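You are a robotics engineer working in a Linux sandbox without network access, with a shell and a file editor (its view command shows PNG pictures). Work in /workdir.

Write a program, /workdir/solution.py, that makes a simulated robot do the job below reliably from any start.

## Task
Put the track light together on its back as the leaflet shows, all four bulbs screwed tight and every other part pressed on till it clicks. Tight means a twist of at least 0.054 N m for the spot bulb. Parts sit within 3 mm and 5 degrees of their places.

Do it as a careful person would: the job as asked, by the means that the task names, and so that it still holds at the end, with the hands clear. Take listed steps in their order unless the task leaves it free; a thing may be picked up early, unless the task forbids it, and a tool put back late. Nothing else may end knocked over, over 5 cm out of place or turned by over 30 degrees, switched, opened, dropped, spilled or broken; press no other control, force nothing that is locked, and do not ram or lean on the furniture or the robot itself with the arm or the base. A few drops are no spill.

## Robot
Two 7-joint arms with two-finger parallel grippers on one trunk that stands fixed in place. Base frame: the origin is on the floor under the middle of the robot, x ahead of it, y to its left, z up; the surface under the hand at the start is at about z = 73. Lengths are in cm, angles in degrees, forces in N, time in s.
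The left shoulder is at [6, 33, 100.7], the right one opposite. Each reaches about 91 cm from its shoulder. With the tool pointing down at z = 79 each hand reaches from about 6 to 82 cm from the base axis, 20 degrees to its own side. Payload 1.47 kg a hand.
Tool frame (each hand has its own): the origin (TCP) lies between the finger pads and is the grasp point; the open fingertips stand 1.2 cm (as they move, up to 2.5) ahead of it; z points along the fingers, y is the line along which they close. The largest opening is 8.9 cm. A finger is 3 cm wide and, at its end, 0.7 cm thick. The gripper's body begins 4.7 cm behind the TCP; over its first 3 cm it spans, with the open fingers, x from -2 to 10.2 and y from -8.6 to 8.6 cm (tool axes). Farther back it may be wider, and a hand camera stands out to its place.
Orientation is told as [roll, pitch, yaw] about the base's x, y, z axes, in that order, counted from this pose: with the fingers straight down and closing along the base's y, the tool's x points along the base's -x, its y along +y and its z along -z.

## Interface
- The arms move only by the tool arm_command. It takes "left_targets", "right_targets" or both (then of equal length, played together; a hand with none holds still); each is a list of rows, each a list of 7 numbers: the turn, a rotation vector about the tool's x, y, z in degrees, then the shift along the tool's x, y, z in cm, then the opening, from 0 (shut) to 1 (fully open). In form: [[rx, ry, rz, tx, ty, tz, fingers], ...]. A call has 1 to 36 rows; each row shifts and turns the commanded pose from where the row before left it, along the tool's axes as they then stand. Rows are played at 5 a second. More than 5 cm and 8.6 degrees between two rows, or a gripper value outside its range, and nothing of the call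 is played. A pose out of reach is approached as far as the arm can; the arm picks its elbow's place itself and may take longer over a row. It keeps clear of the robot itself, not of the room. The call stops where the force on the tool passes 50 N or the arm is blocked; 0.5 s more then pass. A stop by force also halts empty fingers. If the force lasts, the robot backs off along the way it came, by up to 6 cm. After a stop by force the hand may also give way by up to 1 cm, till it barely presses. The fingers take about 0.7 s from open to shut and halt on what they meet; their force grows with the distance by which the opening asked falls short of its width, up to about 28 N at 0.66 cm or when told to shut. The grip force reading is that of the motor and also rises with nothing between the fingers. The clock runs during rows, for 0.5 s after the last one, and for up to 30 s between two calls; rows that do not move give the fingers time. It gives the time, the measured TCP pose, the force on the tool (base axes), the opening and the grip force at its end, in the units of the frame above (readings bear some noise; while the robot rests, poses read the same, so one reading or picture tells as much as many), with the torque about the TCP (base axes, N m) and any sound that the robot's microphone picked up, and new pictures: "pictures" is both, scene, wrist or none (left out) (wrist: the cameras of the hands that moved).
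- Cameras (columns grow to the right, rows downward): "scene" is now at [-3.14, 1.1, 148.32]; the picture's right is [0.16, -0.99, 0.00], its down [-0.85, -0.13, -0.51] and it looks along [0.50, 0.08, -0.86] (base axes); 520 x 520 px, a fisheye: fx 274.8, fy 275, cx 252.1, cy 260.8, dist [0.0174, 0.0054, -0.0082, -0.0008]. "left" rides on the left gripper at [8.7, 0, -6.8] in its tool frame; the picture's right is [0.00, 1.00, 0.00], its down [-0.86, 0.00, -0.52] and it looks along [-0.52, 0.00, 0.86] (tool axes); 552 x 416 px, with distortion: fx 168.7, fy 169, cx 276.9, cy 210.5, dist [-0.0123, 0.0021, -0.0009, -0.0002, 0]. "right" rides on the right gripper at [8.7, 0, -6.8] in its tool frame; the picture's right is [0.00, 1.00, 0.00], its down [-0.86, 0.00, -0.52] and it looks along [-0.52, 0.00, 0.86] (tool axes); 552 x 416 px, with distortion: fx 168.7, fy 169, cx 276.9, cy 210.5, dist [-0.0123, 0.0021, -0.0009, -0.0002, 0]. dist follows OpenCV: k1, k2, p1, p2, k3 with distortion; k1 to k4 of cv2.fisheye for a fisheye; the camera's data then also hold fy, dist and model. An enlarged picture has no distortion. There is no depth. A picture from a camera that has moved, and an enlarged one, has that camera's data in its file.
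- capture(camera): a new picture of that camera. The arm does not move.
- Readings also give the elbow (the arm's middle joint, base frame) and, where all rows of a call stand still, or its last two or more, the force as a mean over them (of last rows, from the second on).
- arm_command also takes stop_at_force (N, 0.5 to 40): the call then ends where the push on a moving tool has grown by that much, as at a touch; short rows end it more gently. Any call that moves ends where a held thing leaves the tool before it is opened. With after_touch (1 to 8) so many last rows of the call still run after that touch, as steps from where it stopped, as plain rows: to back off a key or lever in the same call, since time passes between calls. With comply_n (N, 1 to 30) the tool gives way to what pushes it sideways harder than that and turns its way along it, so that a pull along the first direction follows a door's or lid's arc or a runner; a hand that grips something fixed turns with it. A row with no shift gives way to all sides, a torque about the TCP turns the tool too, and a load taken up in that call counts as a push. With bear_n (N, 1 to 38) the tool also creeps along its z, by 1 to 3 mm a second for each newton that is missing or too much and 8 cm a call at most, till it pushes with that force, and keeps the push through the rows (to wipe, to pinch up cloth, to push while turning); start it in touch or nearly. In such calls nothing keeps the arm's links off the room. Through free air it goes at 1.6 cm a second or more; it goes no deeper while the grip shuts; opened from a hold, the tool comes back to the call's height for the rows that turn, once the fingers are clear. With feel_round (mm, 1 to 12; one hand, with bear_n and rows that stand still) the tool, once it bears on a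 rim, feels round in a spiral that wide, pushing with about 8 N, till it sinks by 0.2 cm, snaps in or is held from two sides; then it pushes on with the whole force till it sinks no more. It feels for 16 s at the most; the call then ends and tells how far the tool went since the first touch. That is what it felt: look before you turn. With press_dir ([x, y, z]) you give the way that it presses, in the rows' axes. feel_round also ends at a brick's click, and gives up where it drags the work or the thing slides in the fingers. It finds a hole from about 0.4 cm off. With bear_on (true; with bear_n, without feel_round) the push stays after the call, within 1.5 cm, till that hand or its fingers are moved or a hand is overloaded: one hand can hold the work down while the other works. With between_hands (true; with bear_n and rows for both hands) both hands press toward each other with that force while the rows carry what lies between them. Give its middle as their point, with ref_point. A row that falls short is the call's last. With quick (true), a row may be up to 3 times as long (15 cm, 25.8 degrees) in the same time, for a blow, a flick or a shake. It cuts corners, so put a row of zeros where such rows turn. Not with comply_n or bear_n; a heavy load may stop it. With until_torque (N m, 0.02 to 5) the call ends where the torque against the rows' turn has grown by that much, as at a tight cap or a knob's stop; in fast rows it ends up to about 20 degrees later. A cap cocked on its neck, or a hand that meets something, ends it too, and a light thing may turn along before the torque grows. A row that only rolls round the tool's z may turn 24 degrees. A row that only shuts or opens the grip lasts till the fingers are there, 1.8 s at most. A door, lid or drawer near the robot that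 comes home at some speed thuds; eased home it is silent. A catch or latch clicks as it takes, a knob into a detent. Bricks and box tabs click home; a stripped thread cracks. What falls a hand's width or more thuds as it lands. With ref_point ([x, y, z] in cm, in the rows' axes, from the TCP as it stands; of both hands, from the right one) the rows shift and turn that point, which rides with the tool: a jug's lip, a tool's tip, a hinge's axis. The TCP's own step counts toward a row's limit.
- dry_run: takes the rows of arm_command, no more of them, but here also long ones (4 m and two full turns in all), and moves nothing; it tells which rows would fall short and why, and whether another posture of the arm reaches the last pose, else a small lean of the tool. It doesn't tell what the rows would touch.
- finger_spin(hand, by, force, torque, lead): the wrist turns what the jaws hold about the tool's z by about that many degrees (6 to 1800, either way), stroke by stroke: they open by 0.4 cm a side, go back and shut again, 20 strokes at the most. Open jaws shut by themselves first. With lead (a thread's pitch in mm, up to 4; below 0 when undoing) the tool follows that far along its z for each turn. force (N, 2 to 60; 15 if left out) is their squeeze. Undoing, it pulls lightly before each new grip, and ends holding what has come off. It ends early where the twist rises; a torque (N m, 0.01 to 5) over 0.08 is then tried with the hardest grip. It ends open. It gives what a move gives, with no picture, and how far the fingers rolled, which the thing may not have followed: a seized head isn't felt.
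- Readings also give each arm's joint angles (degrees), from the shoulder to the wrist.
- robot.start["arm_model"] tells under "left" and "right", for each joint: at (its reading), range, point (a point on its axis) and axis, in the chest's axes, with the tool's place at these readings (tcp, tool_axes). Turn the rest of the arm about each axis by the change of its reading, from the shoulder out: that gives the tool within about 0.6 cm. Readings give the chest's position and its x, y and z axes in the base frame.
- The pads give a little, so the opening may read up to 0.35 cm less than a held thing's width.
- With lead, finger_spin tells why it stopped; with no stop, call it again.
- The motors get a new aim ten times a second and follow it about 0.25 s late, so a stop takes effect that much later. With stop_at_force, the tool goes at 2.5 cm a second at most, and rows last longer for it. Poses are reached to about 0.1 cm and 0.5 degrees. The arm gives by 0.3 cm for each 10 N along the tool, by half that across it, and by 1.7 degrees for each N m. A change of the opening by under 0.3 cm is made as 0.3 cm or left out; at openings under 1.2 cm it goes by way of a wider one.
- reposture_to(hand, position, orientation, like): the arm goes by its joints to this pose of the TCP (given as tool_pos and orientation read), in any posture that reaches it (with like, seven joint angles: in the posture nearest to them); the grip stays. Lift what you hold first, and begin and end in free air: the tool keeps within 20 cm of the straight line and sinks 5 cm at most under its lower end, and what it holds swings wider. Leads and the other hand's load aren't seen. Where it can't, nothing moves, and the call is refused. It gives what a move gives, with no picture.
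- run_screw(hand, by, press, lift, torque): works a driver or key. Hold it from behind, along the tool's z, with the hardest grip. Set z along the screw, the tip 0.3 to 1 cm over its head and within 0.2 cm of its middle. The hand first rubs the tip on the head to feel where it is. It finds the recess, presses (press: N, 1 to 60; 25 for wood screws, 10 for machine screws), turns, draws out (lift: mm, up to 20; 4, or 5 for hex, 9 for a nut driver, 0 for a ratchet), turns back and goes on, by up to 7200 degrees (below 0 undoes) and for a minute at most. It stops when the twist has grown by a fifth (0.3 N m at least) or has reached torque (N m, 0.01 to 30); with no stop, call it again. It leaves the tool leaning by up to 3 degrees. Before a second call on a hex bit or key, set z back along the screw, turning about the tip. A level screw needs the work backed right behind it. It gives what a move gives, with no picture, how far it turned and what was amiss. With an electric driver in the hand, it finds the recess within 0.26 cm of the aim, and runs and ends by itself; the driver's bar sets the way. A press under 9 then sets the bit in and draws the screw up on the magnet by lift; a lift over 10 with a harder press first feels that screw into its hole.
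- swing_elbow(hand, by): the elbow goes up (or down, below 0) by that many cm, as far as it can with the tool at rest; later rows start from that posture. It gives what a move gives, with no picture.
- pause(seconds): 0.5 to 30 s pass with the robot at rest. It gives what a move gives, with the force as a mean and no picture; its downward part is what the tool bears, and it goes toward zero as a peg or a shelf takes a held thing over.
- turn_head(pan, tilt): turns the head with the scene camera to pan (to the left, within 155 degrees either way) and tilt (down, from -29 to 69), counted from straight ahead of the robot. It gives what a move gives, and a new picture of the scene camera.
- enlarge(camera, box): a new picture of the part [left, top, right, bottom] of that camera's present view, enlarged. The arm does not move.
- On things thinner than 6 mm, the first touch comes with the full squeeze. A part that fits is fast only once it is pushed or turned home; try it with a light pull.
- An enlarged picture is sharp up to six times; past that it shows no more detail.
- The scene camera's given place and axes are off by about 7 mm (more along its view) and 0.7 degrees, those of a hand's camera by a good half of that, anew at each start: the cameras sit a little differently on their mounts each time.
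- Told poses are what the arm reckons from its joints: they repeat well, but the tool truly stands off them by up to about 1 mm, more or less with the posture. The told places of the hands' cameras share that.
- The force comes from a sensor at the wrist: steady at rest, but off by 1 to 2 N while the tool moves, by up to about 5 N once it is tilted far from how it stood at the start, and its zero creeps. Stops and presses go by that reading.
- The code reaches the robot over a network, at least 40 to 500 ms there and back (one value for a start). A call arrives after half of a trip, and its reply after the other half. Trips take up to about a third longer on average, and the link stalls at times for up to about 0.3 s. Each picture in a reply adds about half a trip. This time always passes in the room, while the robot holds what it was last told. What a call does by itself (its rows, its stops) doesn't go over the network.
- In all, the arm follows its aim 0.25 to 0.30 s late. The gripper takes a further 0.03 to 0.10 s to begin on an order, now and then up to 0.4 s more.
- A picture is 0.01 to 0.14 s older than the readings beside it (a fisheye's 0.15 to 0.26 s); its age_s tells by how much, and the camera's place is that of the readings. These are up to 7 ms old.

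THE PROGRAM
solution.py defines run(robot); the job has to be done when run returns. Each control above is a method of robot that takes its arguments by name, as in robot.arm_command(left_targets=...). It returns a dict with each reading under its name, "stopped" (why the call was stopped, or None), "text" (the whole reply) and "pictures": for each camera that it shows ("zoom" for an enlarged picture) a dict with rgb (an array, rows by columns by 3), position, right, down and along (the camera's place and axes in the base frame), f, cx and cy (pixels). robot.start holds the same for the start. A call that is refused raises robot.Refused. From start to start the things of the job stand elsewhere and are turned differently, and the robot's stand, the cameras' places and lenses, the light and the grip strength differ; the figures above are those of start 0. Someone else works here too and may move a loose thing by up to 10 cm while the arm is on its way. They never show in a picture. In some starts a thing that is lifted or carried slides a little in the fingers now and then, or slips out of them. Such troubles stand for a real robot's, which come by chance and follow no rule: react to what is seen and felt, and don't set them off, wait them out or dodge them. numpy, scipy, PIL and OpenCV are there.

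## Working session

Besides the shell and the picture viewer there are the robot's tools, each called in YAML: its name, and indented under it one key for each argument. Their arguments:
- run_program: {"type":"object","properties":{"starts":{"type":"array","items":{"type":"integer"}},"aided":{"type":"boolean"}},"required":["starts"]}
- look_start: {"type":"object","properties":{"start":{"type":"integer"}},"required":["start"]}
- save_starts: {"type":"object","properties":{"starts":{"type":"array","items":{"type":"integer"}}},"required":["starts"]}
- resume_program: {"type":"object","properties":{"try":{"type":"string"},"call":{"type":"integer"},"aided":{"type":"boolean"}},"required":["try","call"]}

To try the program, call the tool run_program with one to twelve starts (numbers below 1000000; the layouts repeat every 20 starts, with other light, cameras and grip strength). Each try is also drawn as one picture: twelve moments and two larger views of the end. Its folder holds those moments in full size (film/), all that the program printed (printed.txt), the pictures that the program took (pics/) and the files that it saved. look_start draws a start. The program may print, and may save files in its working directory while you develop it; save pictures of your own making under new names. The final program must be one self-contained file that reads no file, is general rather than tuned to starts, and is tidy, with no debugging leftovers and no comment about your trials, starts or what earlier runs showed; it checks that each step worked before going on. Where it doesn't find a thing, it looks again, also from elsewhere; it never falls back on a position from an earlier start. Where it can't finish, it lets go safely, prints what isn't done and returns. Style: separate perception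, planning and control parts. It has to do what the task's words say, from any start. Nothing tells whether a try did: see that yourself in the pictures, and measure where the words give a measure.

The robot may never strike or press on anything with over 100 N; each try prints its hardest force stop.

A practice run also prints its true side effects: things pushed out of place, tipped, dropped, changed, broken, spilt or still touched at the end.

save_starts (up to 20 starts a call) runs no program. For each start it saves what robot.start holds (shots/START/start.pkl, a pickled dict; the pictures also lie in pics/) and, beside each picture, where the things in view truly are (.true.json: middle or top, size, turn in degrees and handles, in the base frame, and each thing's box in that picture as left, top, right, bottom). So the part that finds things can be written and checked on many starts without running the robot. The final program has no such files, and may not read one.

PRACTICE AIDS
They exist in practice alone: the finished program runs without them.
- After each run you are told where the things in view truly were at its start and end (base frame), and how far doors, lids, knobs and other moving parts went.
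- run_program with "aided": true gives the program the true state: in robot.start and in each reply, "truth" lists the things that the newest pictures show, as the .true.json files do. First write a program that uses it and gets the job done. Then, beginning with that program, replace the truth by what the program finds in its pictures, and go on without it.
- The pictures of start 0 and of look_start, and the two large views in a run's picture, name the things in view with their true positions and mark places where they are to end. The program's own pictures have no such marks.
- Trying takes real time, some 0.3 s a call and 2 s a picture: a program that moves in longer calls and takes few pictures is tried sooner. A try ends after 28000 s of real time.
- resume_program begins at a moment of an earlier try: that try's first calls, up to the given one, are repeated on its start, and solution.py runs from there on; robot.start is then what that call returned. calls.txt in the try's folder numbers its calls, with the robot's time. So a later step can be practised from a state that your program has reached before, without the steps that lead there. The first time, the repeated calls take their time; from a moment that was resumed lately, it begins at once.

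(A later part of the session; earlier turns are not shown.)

run_program:
  starts: [45,40,41,42,43,44,46,47,52,53]

```text
start 45: the program ran to its end; ended at 464 s after 234 calls; force stops 0; side effects: none; picture: runs/028_start45/film.png
truly, at the start (base frame, cm): end stop middle [70.8, 39.2, 76.2], turned -90.0 degrees; track adapter middle [54.5, 25.7, 78.8], turned -90.0 degrees; track adapter middle [54.5, -13.3, 78.8], turned -90.0 degrees; track adapter middle [54.5, -22.3, 78.8], turned -90.0 degrees; end stop middle [70.8, -35.8, 76.2], turned -90.0 degrees; lamp holder middle [45.5, 16.9, 77.2], turned -90.0 degrees; lamp holder middle [45.5, -4.1, 77.2], turned -90.0 degrees; power connector middle [63.0, 39.2, 76.2], turned -90.0 degrees; lamp holder middle [45.5, -13.5, 77.2], turned -90.0 degrees; spot bulb middle [45.5, 35.2, 78.3], turned -90.0 degrees; connector cover middle [63.5, -36.6, 76.9], turned -90.0 degrees; spot bulb middle [45.5, -22.8, 78.3], turned -90.0 degrees; spot bulb middle [45.5, -31.8, 78.3], turned -90.0 degrees; lamp shade middle [54.5, 35.2, 77.7], turned -90.0 degrees; track adapter middle [54.5, 16.7, 78.8], turned -90.0 degrees; lamp shade middle [54.5, -3.8, 77.7], turned -90.0 degrees
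truly, at the end (base frame, cm): end stop middle [66.0, 30.3, 77.6], turned -90.0 degrees; track adapter middle [54.5, 25.7, 78.8], turned -90.0 degrees; track adapter middle [54.5, -13.3, 78.8], turned -90.0 degrees; track adapter middle [54.5, -22.3, 78.8], turned -90.0 degrees; end stop middle [66.1, -27.1, 77.6], turned -90.0 degrees; lamp holder middle [45.5, 16.9, 77.2], turned -90.0 degrees; lamp holder middle [45.5, -4.1, 77.2], turned -90.0 degrees; power connector middle [66.1, 1.6, 77.6], turned 90.0 degrees; lamp holder middle [45.5, -13.5, 77.2], turned -90.0 degrees; spot bulb middle [45.5, 35.2, 78.3], turned -90.0 degrees; connector cover middle [66.1, 1.6, 77.7], turned -90.0 degrees; spot bulb middle [45.5, -22.8, 78.3], turned -90.0 degrees; spot bulb middle [45.5, -31.8, 78.3], turned -90.0 degrees; lamp shade middle [54.5, 35.2, 77.7], turned -90.0 degrees; track adapter middle [54.5, 16.7, 78.8], turned -90.0 degrees; lamp shade middle [54.5, -3.8, 77.7], turned -90.0 degrees
117 TEST end s [ 73.2 -41.3] False
134 end stop: it isn't where it was
173 TEST end s [ 75.1 -42.2] p
175 end stop: stopped in row 9 (right hand): the arm was blocked; the commanded pose is now the measured one
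271 TEST power [65.3 39.9] p
291 power connector: it isn't where it was
464 The track light is put together.
cpu 77 ['175: 9 (right hand): the arm was blocked; the']

start 40: the program ran to its end; ended at 931 s after 363 calls; force stops 0; side effects: none; picture: runs/028_start40/film.png
truly, at the start (base frame, cm): end stop middle [70.8, 39.2, 76.2], turned -90.0 degrees; track adapter middle [54.5, 25.7, 78.8], turned -90.0 degrees; track adapter middle [54.5, -13.3, 78.8], turned -90.0 degrees; track adapter middle [54.5, -22.3, 78.8], turned -90.0 degrees; end stop middle [70.8, -35.8, 76.2], turned -90.0 degrees; lamp holder middle [45.5, 16.9, 77.2], turned -90.0 degrees; lamp holder middle [45.5, -4.1, 77.2], turned -90.0 degrees; power connector middle [63.0, 39.2, 76.2], turned -90.0 degrees; lamp holder middle [45.5, -13.5, 77.2], turned -90.0 degrees; spot bulb middle [45.5, 35.2, 78.3], turned -90.0 degrees; connector cover middle [63.5, -36.6, 76.9], turned -90.0 degrees; spot bulb middle [45.5, -22.8, 78.3], turned -90.0 degrees; spot bulb middle [45.5, -31.8, 78.3], turned -90.0 degrees; lamp shade middle [54.5, 35.2, 77.7], turned -90.0 degrees; track adapter middle [54.5, 16.7, 78.8], turned -90.0 degrees; lamp shade middle [54.5, -3.8, 77.7], turned -90.0 degrees
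truly, at the end (base frame, cm): end stop middle [70.8, 39.2, 76.2], turned -90.0 degrees; track adapter middle [54.5, 25.7, 78.8], turned -90.0 degrees; track adapter middle [54.5, -13.3, 78.8], turned -90.0 degrees; track adapter middle [54.5, -22.3, 78.8], turned -90.0 degrees; end stop middle [84.9, -41.9, 74.4], turned -104.0 degrees; lamp holder middle [45.5, 16.9, 77.2], turned -90.0 degrees; lamp holder middle [45.5, -4.1, 77.2], turned -90.0 degrees; power connector middle [63.0, 39.2, 76.2], turned -90.0 degrees; lamp holder middle [45.5, -13.5, 77.2], turned -90.0 degrees; spot bulb middle [45.5, 35.2, 78.3], turned -90.0 degrees; connector cover middle [63.5, -36.6, 76.9], turned -90.0 degrees; spot bulb middle [45.5, -22.8, 78.3], turned -90.0 degrees; spot bulb middle [45.5, -31.8, 78.3], turned -90.0 degrees; lamp shade middle [54.5, 35.2, 77.7], turned -90.0 degrees; track adapter middle [54.5, 16.7, 78.8], turned -90.0 degrees; lamp shade middle [54.5, -3.8, 77.7], turned -90.0 degrees
120 TEST end s [ 67.5 -44.5] p
122 end stop: stopped in row 7 (right hand): the arm was blocked (hand on something outside); the commanded pose is now the measured one
143 TEST end s [ 70.5 -38.5] r
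161 end stop: it isn't where it was
924 Given up: one end stop is nowhere to be seen
931 Not done: 2 x end stop, 1 x power connector, 1 x cover
cpu 486 ['122: 7 (right hand): the arm was blocked (han']

start 41: the program ran to its end; ended at 329 s after 175 calls; force stops 0; side effects: none; picture: runs/028_start41/film.png
truly, at the start (base frame, cm): end stop middle [70.8, 39.2, 76.2], turned -90.0 degrees; track adapter middle [54.5, 25.7, 78.8], turned -90.0 degrees; track adapter middle [54.5, -13.3, 78.8], turned -90.0 degrees; track adapter middle [54.5, -22.3, 78.8], turned -90.0 degrees; end stop middle [70.8, -35.8, 76.2], turned -90.0 degrees; lamp holder middle [45.5, 16.9, 77.2], turned -90.0 degrees; lamp holder middle [45.5, -4.1, 77.2], turned -90.0 degrees; power connector middle [63.0, 39.2, 76.2], turned -90.0 degrees; lamp holder middle [45.5, -13.5, 77.2], turned -90.0 degrees; spot bulb middle [45.5, 35.2, 78.3], turned -90.0 degrees; connector cover middle [63.5, -36.6, 76.9], turned -90.0 degrees; spot bulb middle [45.5, -22.8, 78.3], turned -90.0 degrees; spot bulb middle [45.5, -31.8, 78.3], turned -90.0 degrees; lamp shade middle [54.5, 35.2, 77.7], turned -90.0 degrees; track adapter middle [54.5, 16.7, 78.8], turned -90.0 degrees; lamp shade middle [54.5, -3.8, 77.7], turned -90.0 degrees
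truly, at the end (base frame, cm): end stop middle [66.0, 30.4, 77.6], turned -90.0 degrees; track adapter middle [54.5, 25.7, 78.8], turned -90.0 degrees; track adapter middle [54.5, -13.3, 78.8], turned -90.0 degrees; track adapter middle [54.5, -22.3, 78.8], turned -90.0 degrees; end stop middle [81.9, -40.9, 74.4], turned -100.0 degrees; lamp holder middle [45.5, 16.9, 77.2], turned -90.0 degrees; lamp holder middle [45.5, -4.1, 77.2], turned -90.0 degrees; power connector middle [63.0, 39.2, 76.2], turned -90.0 degrees; lamp holder middle [45.5, -13.5, 77.2], turned -90.0 degrees; spot bulb middle [45.5, 35.2, 78.3], turned -90.0 degrees; connector cover middle [62.7, -36.4, 76.9], turned -92.0 degrees; spot bulb middle [45.5, -22.8, 78.3], turned -90.0 degrees; spot bulb middle [45.5, -31.8, 78.3], turned -90.0 degrees; lamp shade middle [54.5, 35.2, 77.7], turned -90.0 degrees; track adapter middle [54.5, 16.7, 78.8], turned -90.0 degrees; lamp shade middle [54.5, -3.8, 77.7], turned -90.0 degrees
121 TEST end s [ 71.1 -38.8] False
138 end stop: it isn't where it was
180 TEST end s [ 73.8 -39.4] r
197 end stop: it isn't where it was
303 end stop: the arm doesn't get there
305 end stop: the arm doesn't get there
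307 end stop: the arm doesn't get there
308 end stop: the arm doesn't get there
310 end stop: the arm doesn't get there
312 end stop: the arm doesn't get there
313 end stop: the arm doesn't get there
315 end stop: the arm doesn't get there
316 end stop: the arm doesn't get there
318 end stop: the arm doesn't get there
320 end stop: the arm doesn't get there
321 end stop: the arm doesn't get there
323 end stop: the arm doesn't get there
325 end stop: the arm doesn't get there
326 end stop: the arm doesn't get there
328 end stop: the arm doesn't get there
328 Given up: one end stop can't be put on
329 Not done: 1 x end stop, 1 x power connector, 1 x cover
cpu 97 []

start 42: the program ran to its end; ended at 1424 s after 576 calls; force stops 0; side effects: none; picture: runs/028_start42/film.png
truly, at the start (base frame, cm): end stop middle [70.8, 39.2, 76.2], turned -90.0 degrees; track adapter middle [54.5, 25.7, 78.8], turned -90.0 degrees; track adapter middle [54.5, -13.3, 78.8], turned -90.0 degrees; track adapter middle [54.5, -22.3, 78.8], turned -90.0 degrees; end stop middle [70.8, -35.8, 76.2], turned -90.0 degrees; lamp holder middle [45.5, 16.9, 77.2], turned -90.0 degrees; lamp holder middle [45.5, -4.1, 77.2], turned -90.0 degrees; power connector middle [63.0, 39.2, 76.2], turned -90.0 degrees; lamp holder middle [45.5, -13.5, 77.2], turned -90.0 degrees; spot bulb middle [45.5, 35.2, 78.3], turned -90.0 degrees; connector cover middle [63.5, -36.6, 76.9], turned -90.0 degrees; spot bulb middle [45.5, -22.8, 78.3], turned -90.0 degrees; spot bulb middle [45.5, -31.8, 78.3], turned -90.0 degrees; lamp shade middle [54.5, 35.2, 77.7], turned -90.0 degrees; track adapter middle [54.5, 16.7, 78.8], turned -90.0 degrees; lamp shade middle [54.5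, -3.8, 77.7], turned -90.0 degrees
truly, at the end (base frame, cm): end stop middle [66.1, 30.3, 77.6], turned -90.0 degrees; track adapter middle [54.5, 25.7, 78.8], turned -90.0 degrees; track adapter middle [54.5, -13.3, 78.8], turned -90.0 degrees; track adapter middle [54.5, -22.3, 78.8], turned -90.0 degrees; end stop middle [65.8, -27.1, 77.6], turned 90.0 degrees; lamp holder middle [45.5, 16.9, 77.2], turned -90.0 degrees; lamp holder middle [45.5, -4.1, 77.2], turned -90.0 degrees; power connector middle [80.7, 58.1, 74.6], turned -50.0 degrees; lamp holder middle [45.5, -13.5, 77.2], turned -90.0 degrees; spot bulb middle [45.5, 35.2, 78.3], turned -90.0 degrees; connector cover middle [63.3, -36.6, 76.9], turned -90.0 degrees; spot bulb middle [45.5, -22.8, 78.3], turned -90.0 degrees; spot bulb middle [45.5, -31.8, 78.3], turned -90.0 degrees; lamp shade middle [54.5, 35.2, 77.7], turned -90.0 degrees; track adapter middle [54.5, 16.7, 78.8], turned -90.0 degrees; lamp shade middle [54.5, -3.8, 77.7], turned -90.0 degrees
114 TEST end s [ 69.9 -38.3] False
146 TEST end s [ 71.5 -38.7] p
163 end stop: it isn't where it was
352 TEST power [64.  45.5] r
371 power connector: it isn't where it was
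1399 power connector: the arm doesn't get there
1400 power connector: the arm doesn't get there
1402 power connector: the arm doesn't get there
1404 power connector: the arm doesn't get there
1405 power connector: the arm doesn't get there
1407 power connector: the arm doesn't get there
1409 power connector: the arm doesn't get there
1410 power connector: the arm doesn't get there
1412 power connector: the arm doesn't get there
1414 power connector: the arm doesn't get there
1415 power connector: the arm doesn't get there
1417 power connector: the arm doesn't get there
1419 power connector: the arm doesn't get there
1421 power connector: the arm doesn't get there
1421 Given up: one power connector can't be put on
1424 Not done: 1 x power connector, 1 x cover
cpu 714 []

start 43: the program ran to its end; ended at 685 s after 283 calls; force stops 0; side effects: none; picture: runs/028_start43/film.png
truly, at the start (base frame, cm): end stop middle [70.8, 39.2, 76.2], turned -90.0 degrees; track adapter middle [54.5, 25.7, 78.8], turned -90.0 degrees; track adapter middle [54.5, -13.3, 78.8], turned -90.0 degrees; track adapter middle [54.5, -22.3, 78.8], turned -90.0 degrees; end stop middle [70.8, -35.8, 76.2], turned -90.0 degrees; lamp holder middle [45.5, 16.9, 77.2], turned -90.0 degrees; lamp holder middle [45.5, -4.1, 77.2], turned -90.0 degrees; power connector middle [63.0, 39.2, 76.2], turned -90.0 degrees; lamp holder middle [45.5, -13.5, 77.2], turned -90.0 degrees; spot bulb middle [45.5, 35.2, 78.3], turned -90.0 degrees; connector cover middle [63.5, -36.6, 76.9], turned -90.0 degrees; spot bulb middle [45.5, -22.8, 78.3], turned -90.0 degrees; spot bulb middle [45.5, -31.8, 78.3], turned -90.0 degrees; lamp shade middle [54.5, 35.2, 77.7], turned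 -90.0 degrees; track adapter middle [54.5, 16.7, 78.8], turned -90.0 degrees; lamp shade middle [54.5, -3.8, 77.7], turned -90.0 degrees
truly, at the end (base frame, cm): end stop middle [65.9, 30.4, 77.6], turned -90.0 degrees; track adapter middle [54.5, 25.7, 78.8], turned -90.0 degrees; track adapter middle [54.5, -13.3, 78.8], turned -90.0 degrees; track adapter middle [54.5, -22.3, 78.8], turned -90.0 degrees; end stop middle [65.9, -27.0, 77.6], turned 90.0 degrees; lamp holder middle [45.5, 16.9, 77.2], turned -90.0 degrees; lamp holder middle [45.5, -4.1, 77.2], turned -90.0 degrees; power connector middle [65.9, 1.7, 77.6], turned 90.0 degrees; lamp holder middle [45.5, -13.5, 77.2], turned -90.0 degrees; spot bulb middle [45.5, 35.2, 78.3], turned -90.0 degrees; connector cover middle [65.9, 1.7, 77.7], turned -90.0 degrees; spot bulb middle [45.5, -22.8, 78.3], turned -90.0 degrees; spot bulb middle [45.5, -31.8, 78.3], turned -90.0 degrees; lamp shade middle [54.5, 35.2, 77.7], turned -90.0 degrees; track adapter middle [54.5, 16.7, 78.8], turned -90.0 degrees; lamp shade middle [54.5, -3.8, 77.7], turned -90.0 degrees
141 TEST end s [ 72.9 -35.1] False
178 TEST end s [ 72.1 -27.7] p
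201 end stop: it isn't where it was
453 TEST power [66.4 36.6] p
475 power connector: it isn't where it was
685 The track light is put together.
cpu 89 []

start 44: the program ran to its end; ended at 796 s after 338 calls; force stops 0; side effects: none; picture: runs/028_start44/film.png
truly, at the start (base frame, cm): end stop middle [70.8, 39.2, 76.2], turned -90.0 degrees; track adapter middle [54.5, 25.7, 78.8], turned -90.0 degrees; track adapter middle [54.5, -13.3, 78.8], turned -90.0 degrees; track adapter middle [54.5, -22.3, 78.8], turned -90.0 degrees; end stop middle [70.8, -35.8, 76.2], turned -90.0 degrees; lamp holder middle [45.5, 16.9, 77.2], turned -90.0 degrees; lamp holder middle [45.5, -4.1, 77.2], turned -90.0 degrees; power connector middle [63.0, 39.2, 76.2], turned -90.0 degrees; lamp holder middle [45.5, -13.5, 77.2], turned -90.0 degrees; spot bulb middle [45.5, 35.2, 78.3], turned -90.0 degrees; connector cover middle [63.5, -36.6, 76.9], turned -90.0 degrees; spot bulb middle [45.5, -22.8, 78.3], turned -90.0 degrees; spot bulb middle [45.5, -31.8, 78.3], turned -90.0 degrees; lamp shade middle [54.5, 35.2, 77.7], turned -90.0 degrees; track adapter middle [54.5, 16.7, 78.8], turned -90.0 degrees; lamp shade middle [54.5, -3.8, 77.7], turned -90.0 degrees
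truly, at the end (base frame, cm): end stop middle [66.0, 30.3, 77.6], turned -90.0 degrees; track adapter middle [54.5, 25.7, 78.8], turned -90.0 degrees; track adapter middle [54.5, -13.3, 78.8], turned -90.0 degrees; track adapter middle [54.5, -22.3, 78.8], turned -90.0 degrees; end stop middle [66.0, -27.1, 77.6], turned -90.0 degrees; lamp holder middle [45.5, 16.9, 77.2], turned -90.0 degrees; lamp holder middle [45.5, -4.1, 77.2], turned -90.0 degrees; power connector middle [66.0, 1.6, 77.6], turned 90.0 degrees; lamp holder middle [45.5, -13.5, 77.2], turned -90.0 degrees; spot bulb middle [45.5, 35.2, 78.3], turned -90.0 degrees; connector cover middle [66.0, 1.6, 77.7], turned -90.0 degrees; spot bulb middle [45.5, -22.8, 78.3], turned -90.0 degrees; spot bulb middle [45.5, -31.8, 78.3], turned -90.0 degrees; lamp shade middle [54.3, 34.8, 77.7], turned -94.0 degrees; track adapter middle [54.5, 16.7, 78.8], turned -90.0 degrees; lamp shade middle [54.5, -3.8, 77.7], turned -90.0 degrees
134 TEST end s [ 70.3 -30.4] False
155 end stop: it isn't where it was
204 TEST end s [ 72.7 -38.2] r
233 end stop: it isn't where it was
377 end stop: the robot refused: it found no way there; nothing moved
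509 power connector: it isn't where it was
547 power connector: stopped in row 6 (left hand): the force on the tool changed by as much as was asked; the commanded pose now lies on the row's line, as far along as the tool got
548 power connector: stopped in row 3 (left hand): the force on the tool changed by as much as was asked; the commanded pose now lies on the row's line, as far along as the tool got
550 power connector: stopped in row 3 (left hand): the force on the tool changed by as much as was asked; the commanded pose now lies on the row's line, as far along as the tool got
552 power connector: stopped in row 3 (left hand): the force on the tool changed by as much as was asked; the commanded pose now lies on the row's line, as far along as the tool got
571 power connector: it can't be gripped
607 power connector: stopped in row 6 (left hand): the force on the tool changed by as much as was asked; the commanded pose now lies on the row's line, as far along as the tool got
738 TEST cover [ 70.2 -39.9] p
741 cover: stopped in row 9 (right hand): the arm was blocked; the commanded pose is now the measured one
796 The track light is put together.
cpu 139 ['741: 9 (right hand): the arm was blocked; the']

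start 46: the program ran to its end; ended at 3990 s after 1535 calls; force stops 0; side effects: none; picture: runs/028_start46/film.png
truly, at the start (base frame, cm): end stop middle [70.8, 39.2, 76.2], turned -90.0 degrees; track adapter middle [54.5, 25.7, 78.8], turned -90.0 degrees; track adapter middle [54.5, -13.3, 78.8], turned -90.0 degrees; track adapter middle [54.5, -22.3, 78.8], turned -90.0 degrees; end stop middle [70.8, -35.8, 76.2], turned -90.0 degrees; lamp holder middle [45.5, 16.9, 77.2], turned -90.0 degrees; lamp holder middle [45.5, -4.1, 77.2], turned -90.0 degrees; power connector middle [63.0, 39.2, 76.2], turned -90.0 degrees; lamp holder middle [45.5, -13.5, 77.2], turned -90.0 degrees; spot bulb middle [45.5, 35.2, 78.3], turned -90.0 degrees; connector cover middle [63.5, -36.6, 76.9], turned -90.0 degrees; spot bulb middle [45.5, -22.8, 78.3], turned -90.0 degrees; spot bulb middle [45.5, -31.8, 78.3], turned -90.0 degrees; lamp shade middle [54.5, 35.2, 77.7], turned -90.0 degrees; track adapter middle [54.5, 16.7, 78.8], turned -90.0 degrees; lamp shade middle [54.5, -3.8, 77.7], turned -90.0 degrees
truly, at the end (base frame, cm): end stop middle [66.0, -27.0, 77.6], turned -90.0 degrees; track adapter middle [54.5, 25.7, 78.8], turned -90.0 degrees; track adapter middle [54.5, -13.3, 78.8], turned -90.0 degrees; track adapter middle [54.5, -22.3, 78.8], turned -90.0 degrees; end stop middle [77.3, -35.3, 74.3], turned -114.0 degrees; lamp holder middle [45.5, 16.9, 77.2], turned -90.0 degrees; lamp holder middle [45.5, -4.1, 77.2], turned -90.0 degrees; power connector middle [63.0, 39.2, 76.2], turned -90.0 degrees; lamp holder middle [45.5, -13.5, 77.2], turned -90.0 degrees; spot bulb middle [45.5, 35.2, 78.3], turned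 -90.0 degrees; connector cover middle [63.5, -36.6, 76.9], turned -90.0 degrees; spot bulb middle [45.5, -22.8, 78.3], turned -90.0 degrees; spot bulb middle [45.5, -31.8, 78.3], turned -90.0 degrees; lamp shade middle [54.5, 35.2, 77.7], turned -90.0 degrees; track adapter middle [54.5, 16.7, 78.8], turned -90.0 degrees; lamp shade middle [54.5, -3.8, 77.7], turned -90.0 degrees
120 TEST end s [ 74.4 -33.8] r
139 end stop: it isn't where it was
210 TEST end s [71.9 33.2] p
230 end stop: it isn't where it was
353 end stop: it can't be gripped
398 end stop: it can't be gripped
438 end stop: it can't be gripped
1133 end stop: it can't be gripped
1811 end stop: it can't be gripped
2603 end stop: it can't be gripped
3298 end stop: it can't be gripped
3981 Given up: one end stop is nowhere to be seen
3990 Not done: 1 x end stop, 1 x power connector, 1 x cover
cpu 2166 []

start 47: the program ran to its end; ended at 1052 s after 416 calls; force stops 0; side effects: none; picture: runs/028_start47/film.png
truly, at the start (base frame, cm): end stop middle [70.8, 39.2, 76.2], turned -90.0 degrees; track adapter middle [54.5, 25.7, 78.8], turned -90.0 degrees; track adapter middle [54.5, -13.3, 78.8], turned -90.0 degrees; track adapter middle [54.5, -22.3, 78.8], turned -90.0 degrees; end stop middle [70.8, -35.8, 76.2], turned -90.0 degrees; lamp holder middle [45.5, 16.9, 77.2], turned -90.0 degrees; lamp holder middle [45.5, -4.1, 77.2], turned -90.0 degrees; power connector middle [63.0, 39.2, 76.2], turned -90.0 degrees; lamp holder middle [45.5, -13.5, 77.2], turned -90.0 degrees; spot bulb middle [45.5, 35.2, 78.3], turned -90.0 degrees; connector cover middle [63.5, -36.6, 76.9], turned -90.0 degrees; spot bulb middle [45.5, -22.8, 78.3], turned -90.0 degrees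; spot bulb middle [45.5, -31.8, 78.3], turned -90.0 degrees; lamp shade middle [54.5, 35.2, 77.7], turned -90.0 degrees; track adapter middle [54.5, 16.7, 78.8], turned -90.0 degrees; lamp shade middle [54.5, -3.8, 77.7], turned -90.0 degrees
truly, at the end (base frame, cm): end stop middle [85.4, 27.7, 74.2], turned 4.0 degrees; track adapter middle [54.5, 25.7, 78.8], turned -90.0 degrees; track adapter middle [54.5, -13.3, 78.8], turned -90.0 degrees; track adapter middle [54.5, -22.3, 78.8], turned -90.0 degrees; end stop middle [66.0, -27.0, 77.6], turned 90.0 degrees; lamp holder middle [45.5, 16.9, 77.2], turned -90.0 degrees; lamp holder middle [45.5, -4.1, 77.2], turned -90.0 degrees; power connector middle [63.0, 39.2, 76.2], turned -90.0 degrees; lamp holder middle [45.5, -13.5, 77.2], turned -90.0 degrees; spot bulb middle [45.5, 35.2, 78.3], turned -90.0 degrees; connector cover middle [63.5, -36.6, 76.9], turned -90.0 degrees; spot bulb middle [45.5, -22.8, 78.3], turned -90.0 degrees; spot bulb middle [45.5, -31.8, 78.3], turned -90.0 degrees; lamp shade middle [54.5, 35.2, 77.7], turned -90.0 degrees; track adapter middle [54.5, 16.7, 78.8], turned -90.0 degrees; lamp shade middle [54.5, -3.8, 77.7], turned -90.0 degrees
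125 TEST end s [ 71.  -41.7] p
146 end stop: it isn't where it was
193 TEST end s [74.6 34.3] p
214 end stop: it isn't where it was
1021 end stop: the arm doesn't get there
1023 end stop: the arm doesn't get there
1025 end stop: the arm doesn't get there
1026 end stop: the arm doesn't get there
1028 end stop: the arm doesn't get there
1030 end stop: the arm doesn't get there
1032 end stop: the arm doesn't get there
1034 end stop: the arm doesn't get there
1035 end stop: the arm doesn't get there
1037 end stop: the arm doesn't get there
1039 end stop: the arm doesn't get there
1041 end stop: the arm doesn't get there
1043 end stop: the arm doesn't get there
1044 end stop: the arm doesn't get there
1046 end stop: the arm doesn't get there
1048 end stop: the arm doesn't get there
1048 Given up: one end stop can't be put on
1052 Not done: 1 x end stop, 1 x power connector, 1 x cover
cpu 492 []

start 52: the program ran to its end; ended at 802 s after 388 calls; force stops 0; side effects: none; picture: runs/028_start52/film.png
truly, at the start (base frame, cm): end stop middle [70.8, 39.2, 76.2], turned -90.0 degrees; track adapter middle [54.5, 25.7, 78.8], turned -90.0 degrees; track adapter middle [54.5, -13.3, 78.8], turned -90.0 degrees; track adapter middle [54.5, -22.3, 78.8], turned -90.0 degrees; end stop middle [70.8, -35.8, 76.2], turned -90.0 degrees; lamp holder middle [45.5, 16.9, 77.2], turned -90.0 degrees; lamp holder middle [45.5, -4.1, 77.2], turned -90.0 degrees; power connector middle [63.0, 39.2, 76.2], turned -90.0 degrees; lamp holder middle [45.5, -13.5, 77.2], turned -90.0 degrees; spot bulb middle [45.5, 35.2, 78.3], turned -90.0 degrees; connector cover middle [63.5, -36.6, 76.9], turned -90.0 degrees; spot bulb middle [45.5, -22.8, 78.3],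 turned -90.0 degrees; spot bulb middle [45.5, -31.8, 78.3], turned -90.0 degrees; lamp shade middle [54.5, 35.2, 77.7], turned -90.0 degrees; track adapter middle [54.5, 16.7, 78.8], turned -90.0 degrees; lamp shade middle [54.5, -3.8, 77.7], turned -90.0 degrees
truly, at the end (base frame, cm): end stop middle [66.0, 30.4, 77.6], turned -90.0 degrees; track adapter middle [54.5, 25.7, 78.8], turned -90.0 degrees; track adapter middle [54.5, -13.3, 78.8], turned -90.0 degrees; track adapter middle [54.5, -22.3, 78.8], turned -90.0 degrees; end stop middle [66.0, -27.0, 77.6], turned -90.0 degrees; lamp holder middle [45.5, 16.9, 77.2], turned -90.0 degrees; lamp holder middle [45.5, -4.1, 77.2], turned -90.0 degrees; power connector middle [66.0, 1.7, 77.6], turned 90.0 degrees; lamp holder middle [45.5, -13.5, 77.2], turned -90.0 degrees; spot bulb middle [45.5, 35.2, 78.3], turned -90.0 degrees; connector cover middle [66.0, 1.7, 77.7], turned -90.0 degrees; spot bulb middle [45.5, -22.8, 78.3], turned -90.0 degrees; spot bulb middle [45.5, -31.8, 78.3], turned -90.0 degrees; lamp shade middle [54.2, 34.9, 77.7], turned -87.0 degrees; track adapter middle [54.5, 16.7, 78.8], turned -90.0 degrees; lamp shade middle [54.5, -3.8, 77.7], turned -90.0 degrees
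117 TEST end s [ 77.1 -35.5] False
134 end stop: it isn't where it was
181 TEST end s [74.7 39.6] False
198 end stop: it isn't where it was
244 end stop: it isn't where it was
350 end stop: the robot refused: it found no way there; nothing moved
384 end stop: the robot refused: it found no way there; nothing moved
418 end stop: the robot refused: it found no way there; nothing moved
452 end stop: the robot refused: it found no way there; nothing moved
578 TEST power [60.1 39.6] p
599 power connector: it isn't where it was
802 The track light is put together.
cpu 130 []

start 53: the program ran to its end; ended at 675 s after 286 calls; force stops 0; side effects: none; picture: runs/028_start53/film.png
truly, at the start (base frame, cm): end stop middle [70.8, 39.2, 76.2], turned -90.0 degrees; track adapter middle [54.5, 25.7, 78.8], turned -90.0 degrees; track adapter middle [54.5, -13.3, 78.8], turned -90.0 degrees; track adapter middle [54.5, -22.3, 78.8], turned -90.0 degrees; end stop middle [70.8, -35.8, 76.2], turned -90.0 degrees; lamp holder middle [45.5, 16.9, 77.2], turned -90.0 degrees; lamp holder middle [45.5, -4.1, 77.2], turned -90.0 degrees; power connector middle [63.0, 39.2, 76.2], turned -90.0 degrees; lamp holder middle [45.5, -13.5, 77.2], turned -90.0 degrees; spot bulb middle [45.5, 35.2, 78.3], turned -90.0 degrees; connector cover middle [63.5, -36.6, 76.9], turned -90.0 degrees; spot bulb middle [45.5, -22.8, 78.3], turned -90.0 degrees; spot bulb middle [45.5, -31.8, 78.3], turned -90.0 degrees; lamp shade middle [54.5, 35.2, 77.7], turned -90.0 degrees; track adapter middle [54.5, 16.7, 78.8], turned -90.0 degrees; lamp shade middle [54.5, -3.8, 77.7], turned -90.0 degrees
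truly, at the end (base frame, cm): end stop middle [66.0, 30.4, 77.6], turned -90.0 degrees; track adapter middle [54.5, 25.7, 78.8], turned -90.0 degrees; track adapter middle [54.5, -13.3, 78.8], turned -90.0 degrees; track adapter middle [54.5, -22.3, 78.8], turned -90.0 degrees; end stop middle [65.9, -27.0, 77.6], turned 90.0 degrees; lamp holder middle [45.5, 16.9, 77.2], turned -90.0 degrees; lamp holder middle [45.5, -4.1, 77.2], turned -90.0 degrees; power connector middle [65.9, 1.7, 77.6], turned 90.0 degrees; lamp holder middle [45.5, -13.5, 77.2], turned -90.0 degrees; spot bulb middle [45.5, 35.2, 78.3], turned -90.0 degrees; connector cover middle [65.9, 1.7, 77.7], turned -90.0 degrees; spot bulb middle [45.5, -22.8, 78.3], turned -90.0 degrees; spot bulb middle [45.5, -31.8, 78.3], turned -90.0 degrees; lamp shade middle [54.5, 35.2, 77.7], turned -90.0 degrees; track adapter middle [54.5, 16.7, 78.8], turned -90.0 degrees; lamp shade middle [54.5, -3.8, 77.7], turned -90.0 degrees
136 TEST end s [ 69.8 -40.3] False
156 end stop: it isn't where it was
204 TEST end s [ 66.4 -43.1] r
225 end stop: it isn't where it was
451 TEST power [60.9 45.7] r
474 power connector: it isn't where it was
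618 TEST cover [ 69.4 -41.1] p
620 cover: stopped in row 9 (right hand): the arm was blocked; the commanded pose is now the measured one
675 The track light is put together.
cpu 102 ['620: 9 (right hand): the arm was blocked; the']
```

```bash
cd /workdir; ls; wc -l src/*.py
```

```text
dev
pics
runs
shots
solution.py
src
start0
  229 src/a_geometry.py
   91 src/b_catalogue.py
  184 src/c_view.py
  207 src/d_detect.py
  432 src/e_planning.py
  217 src/f_control.py
  487 src/g_job.py
 1847 total
```

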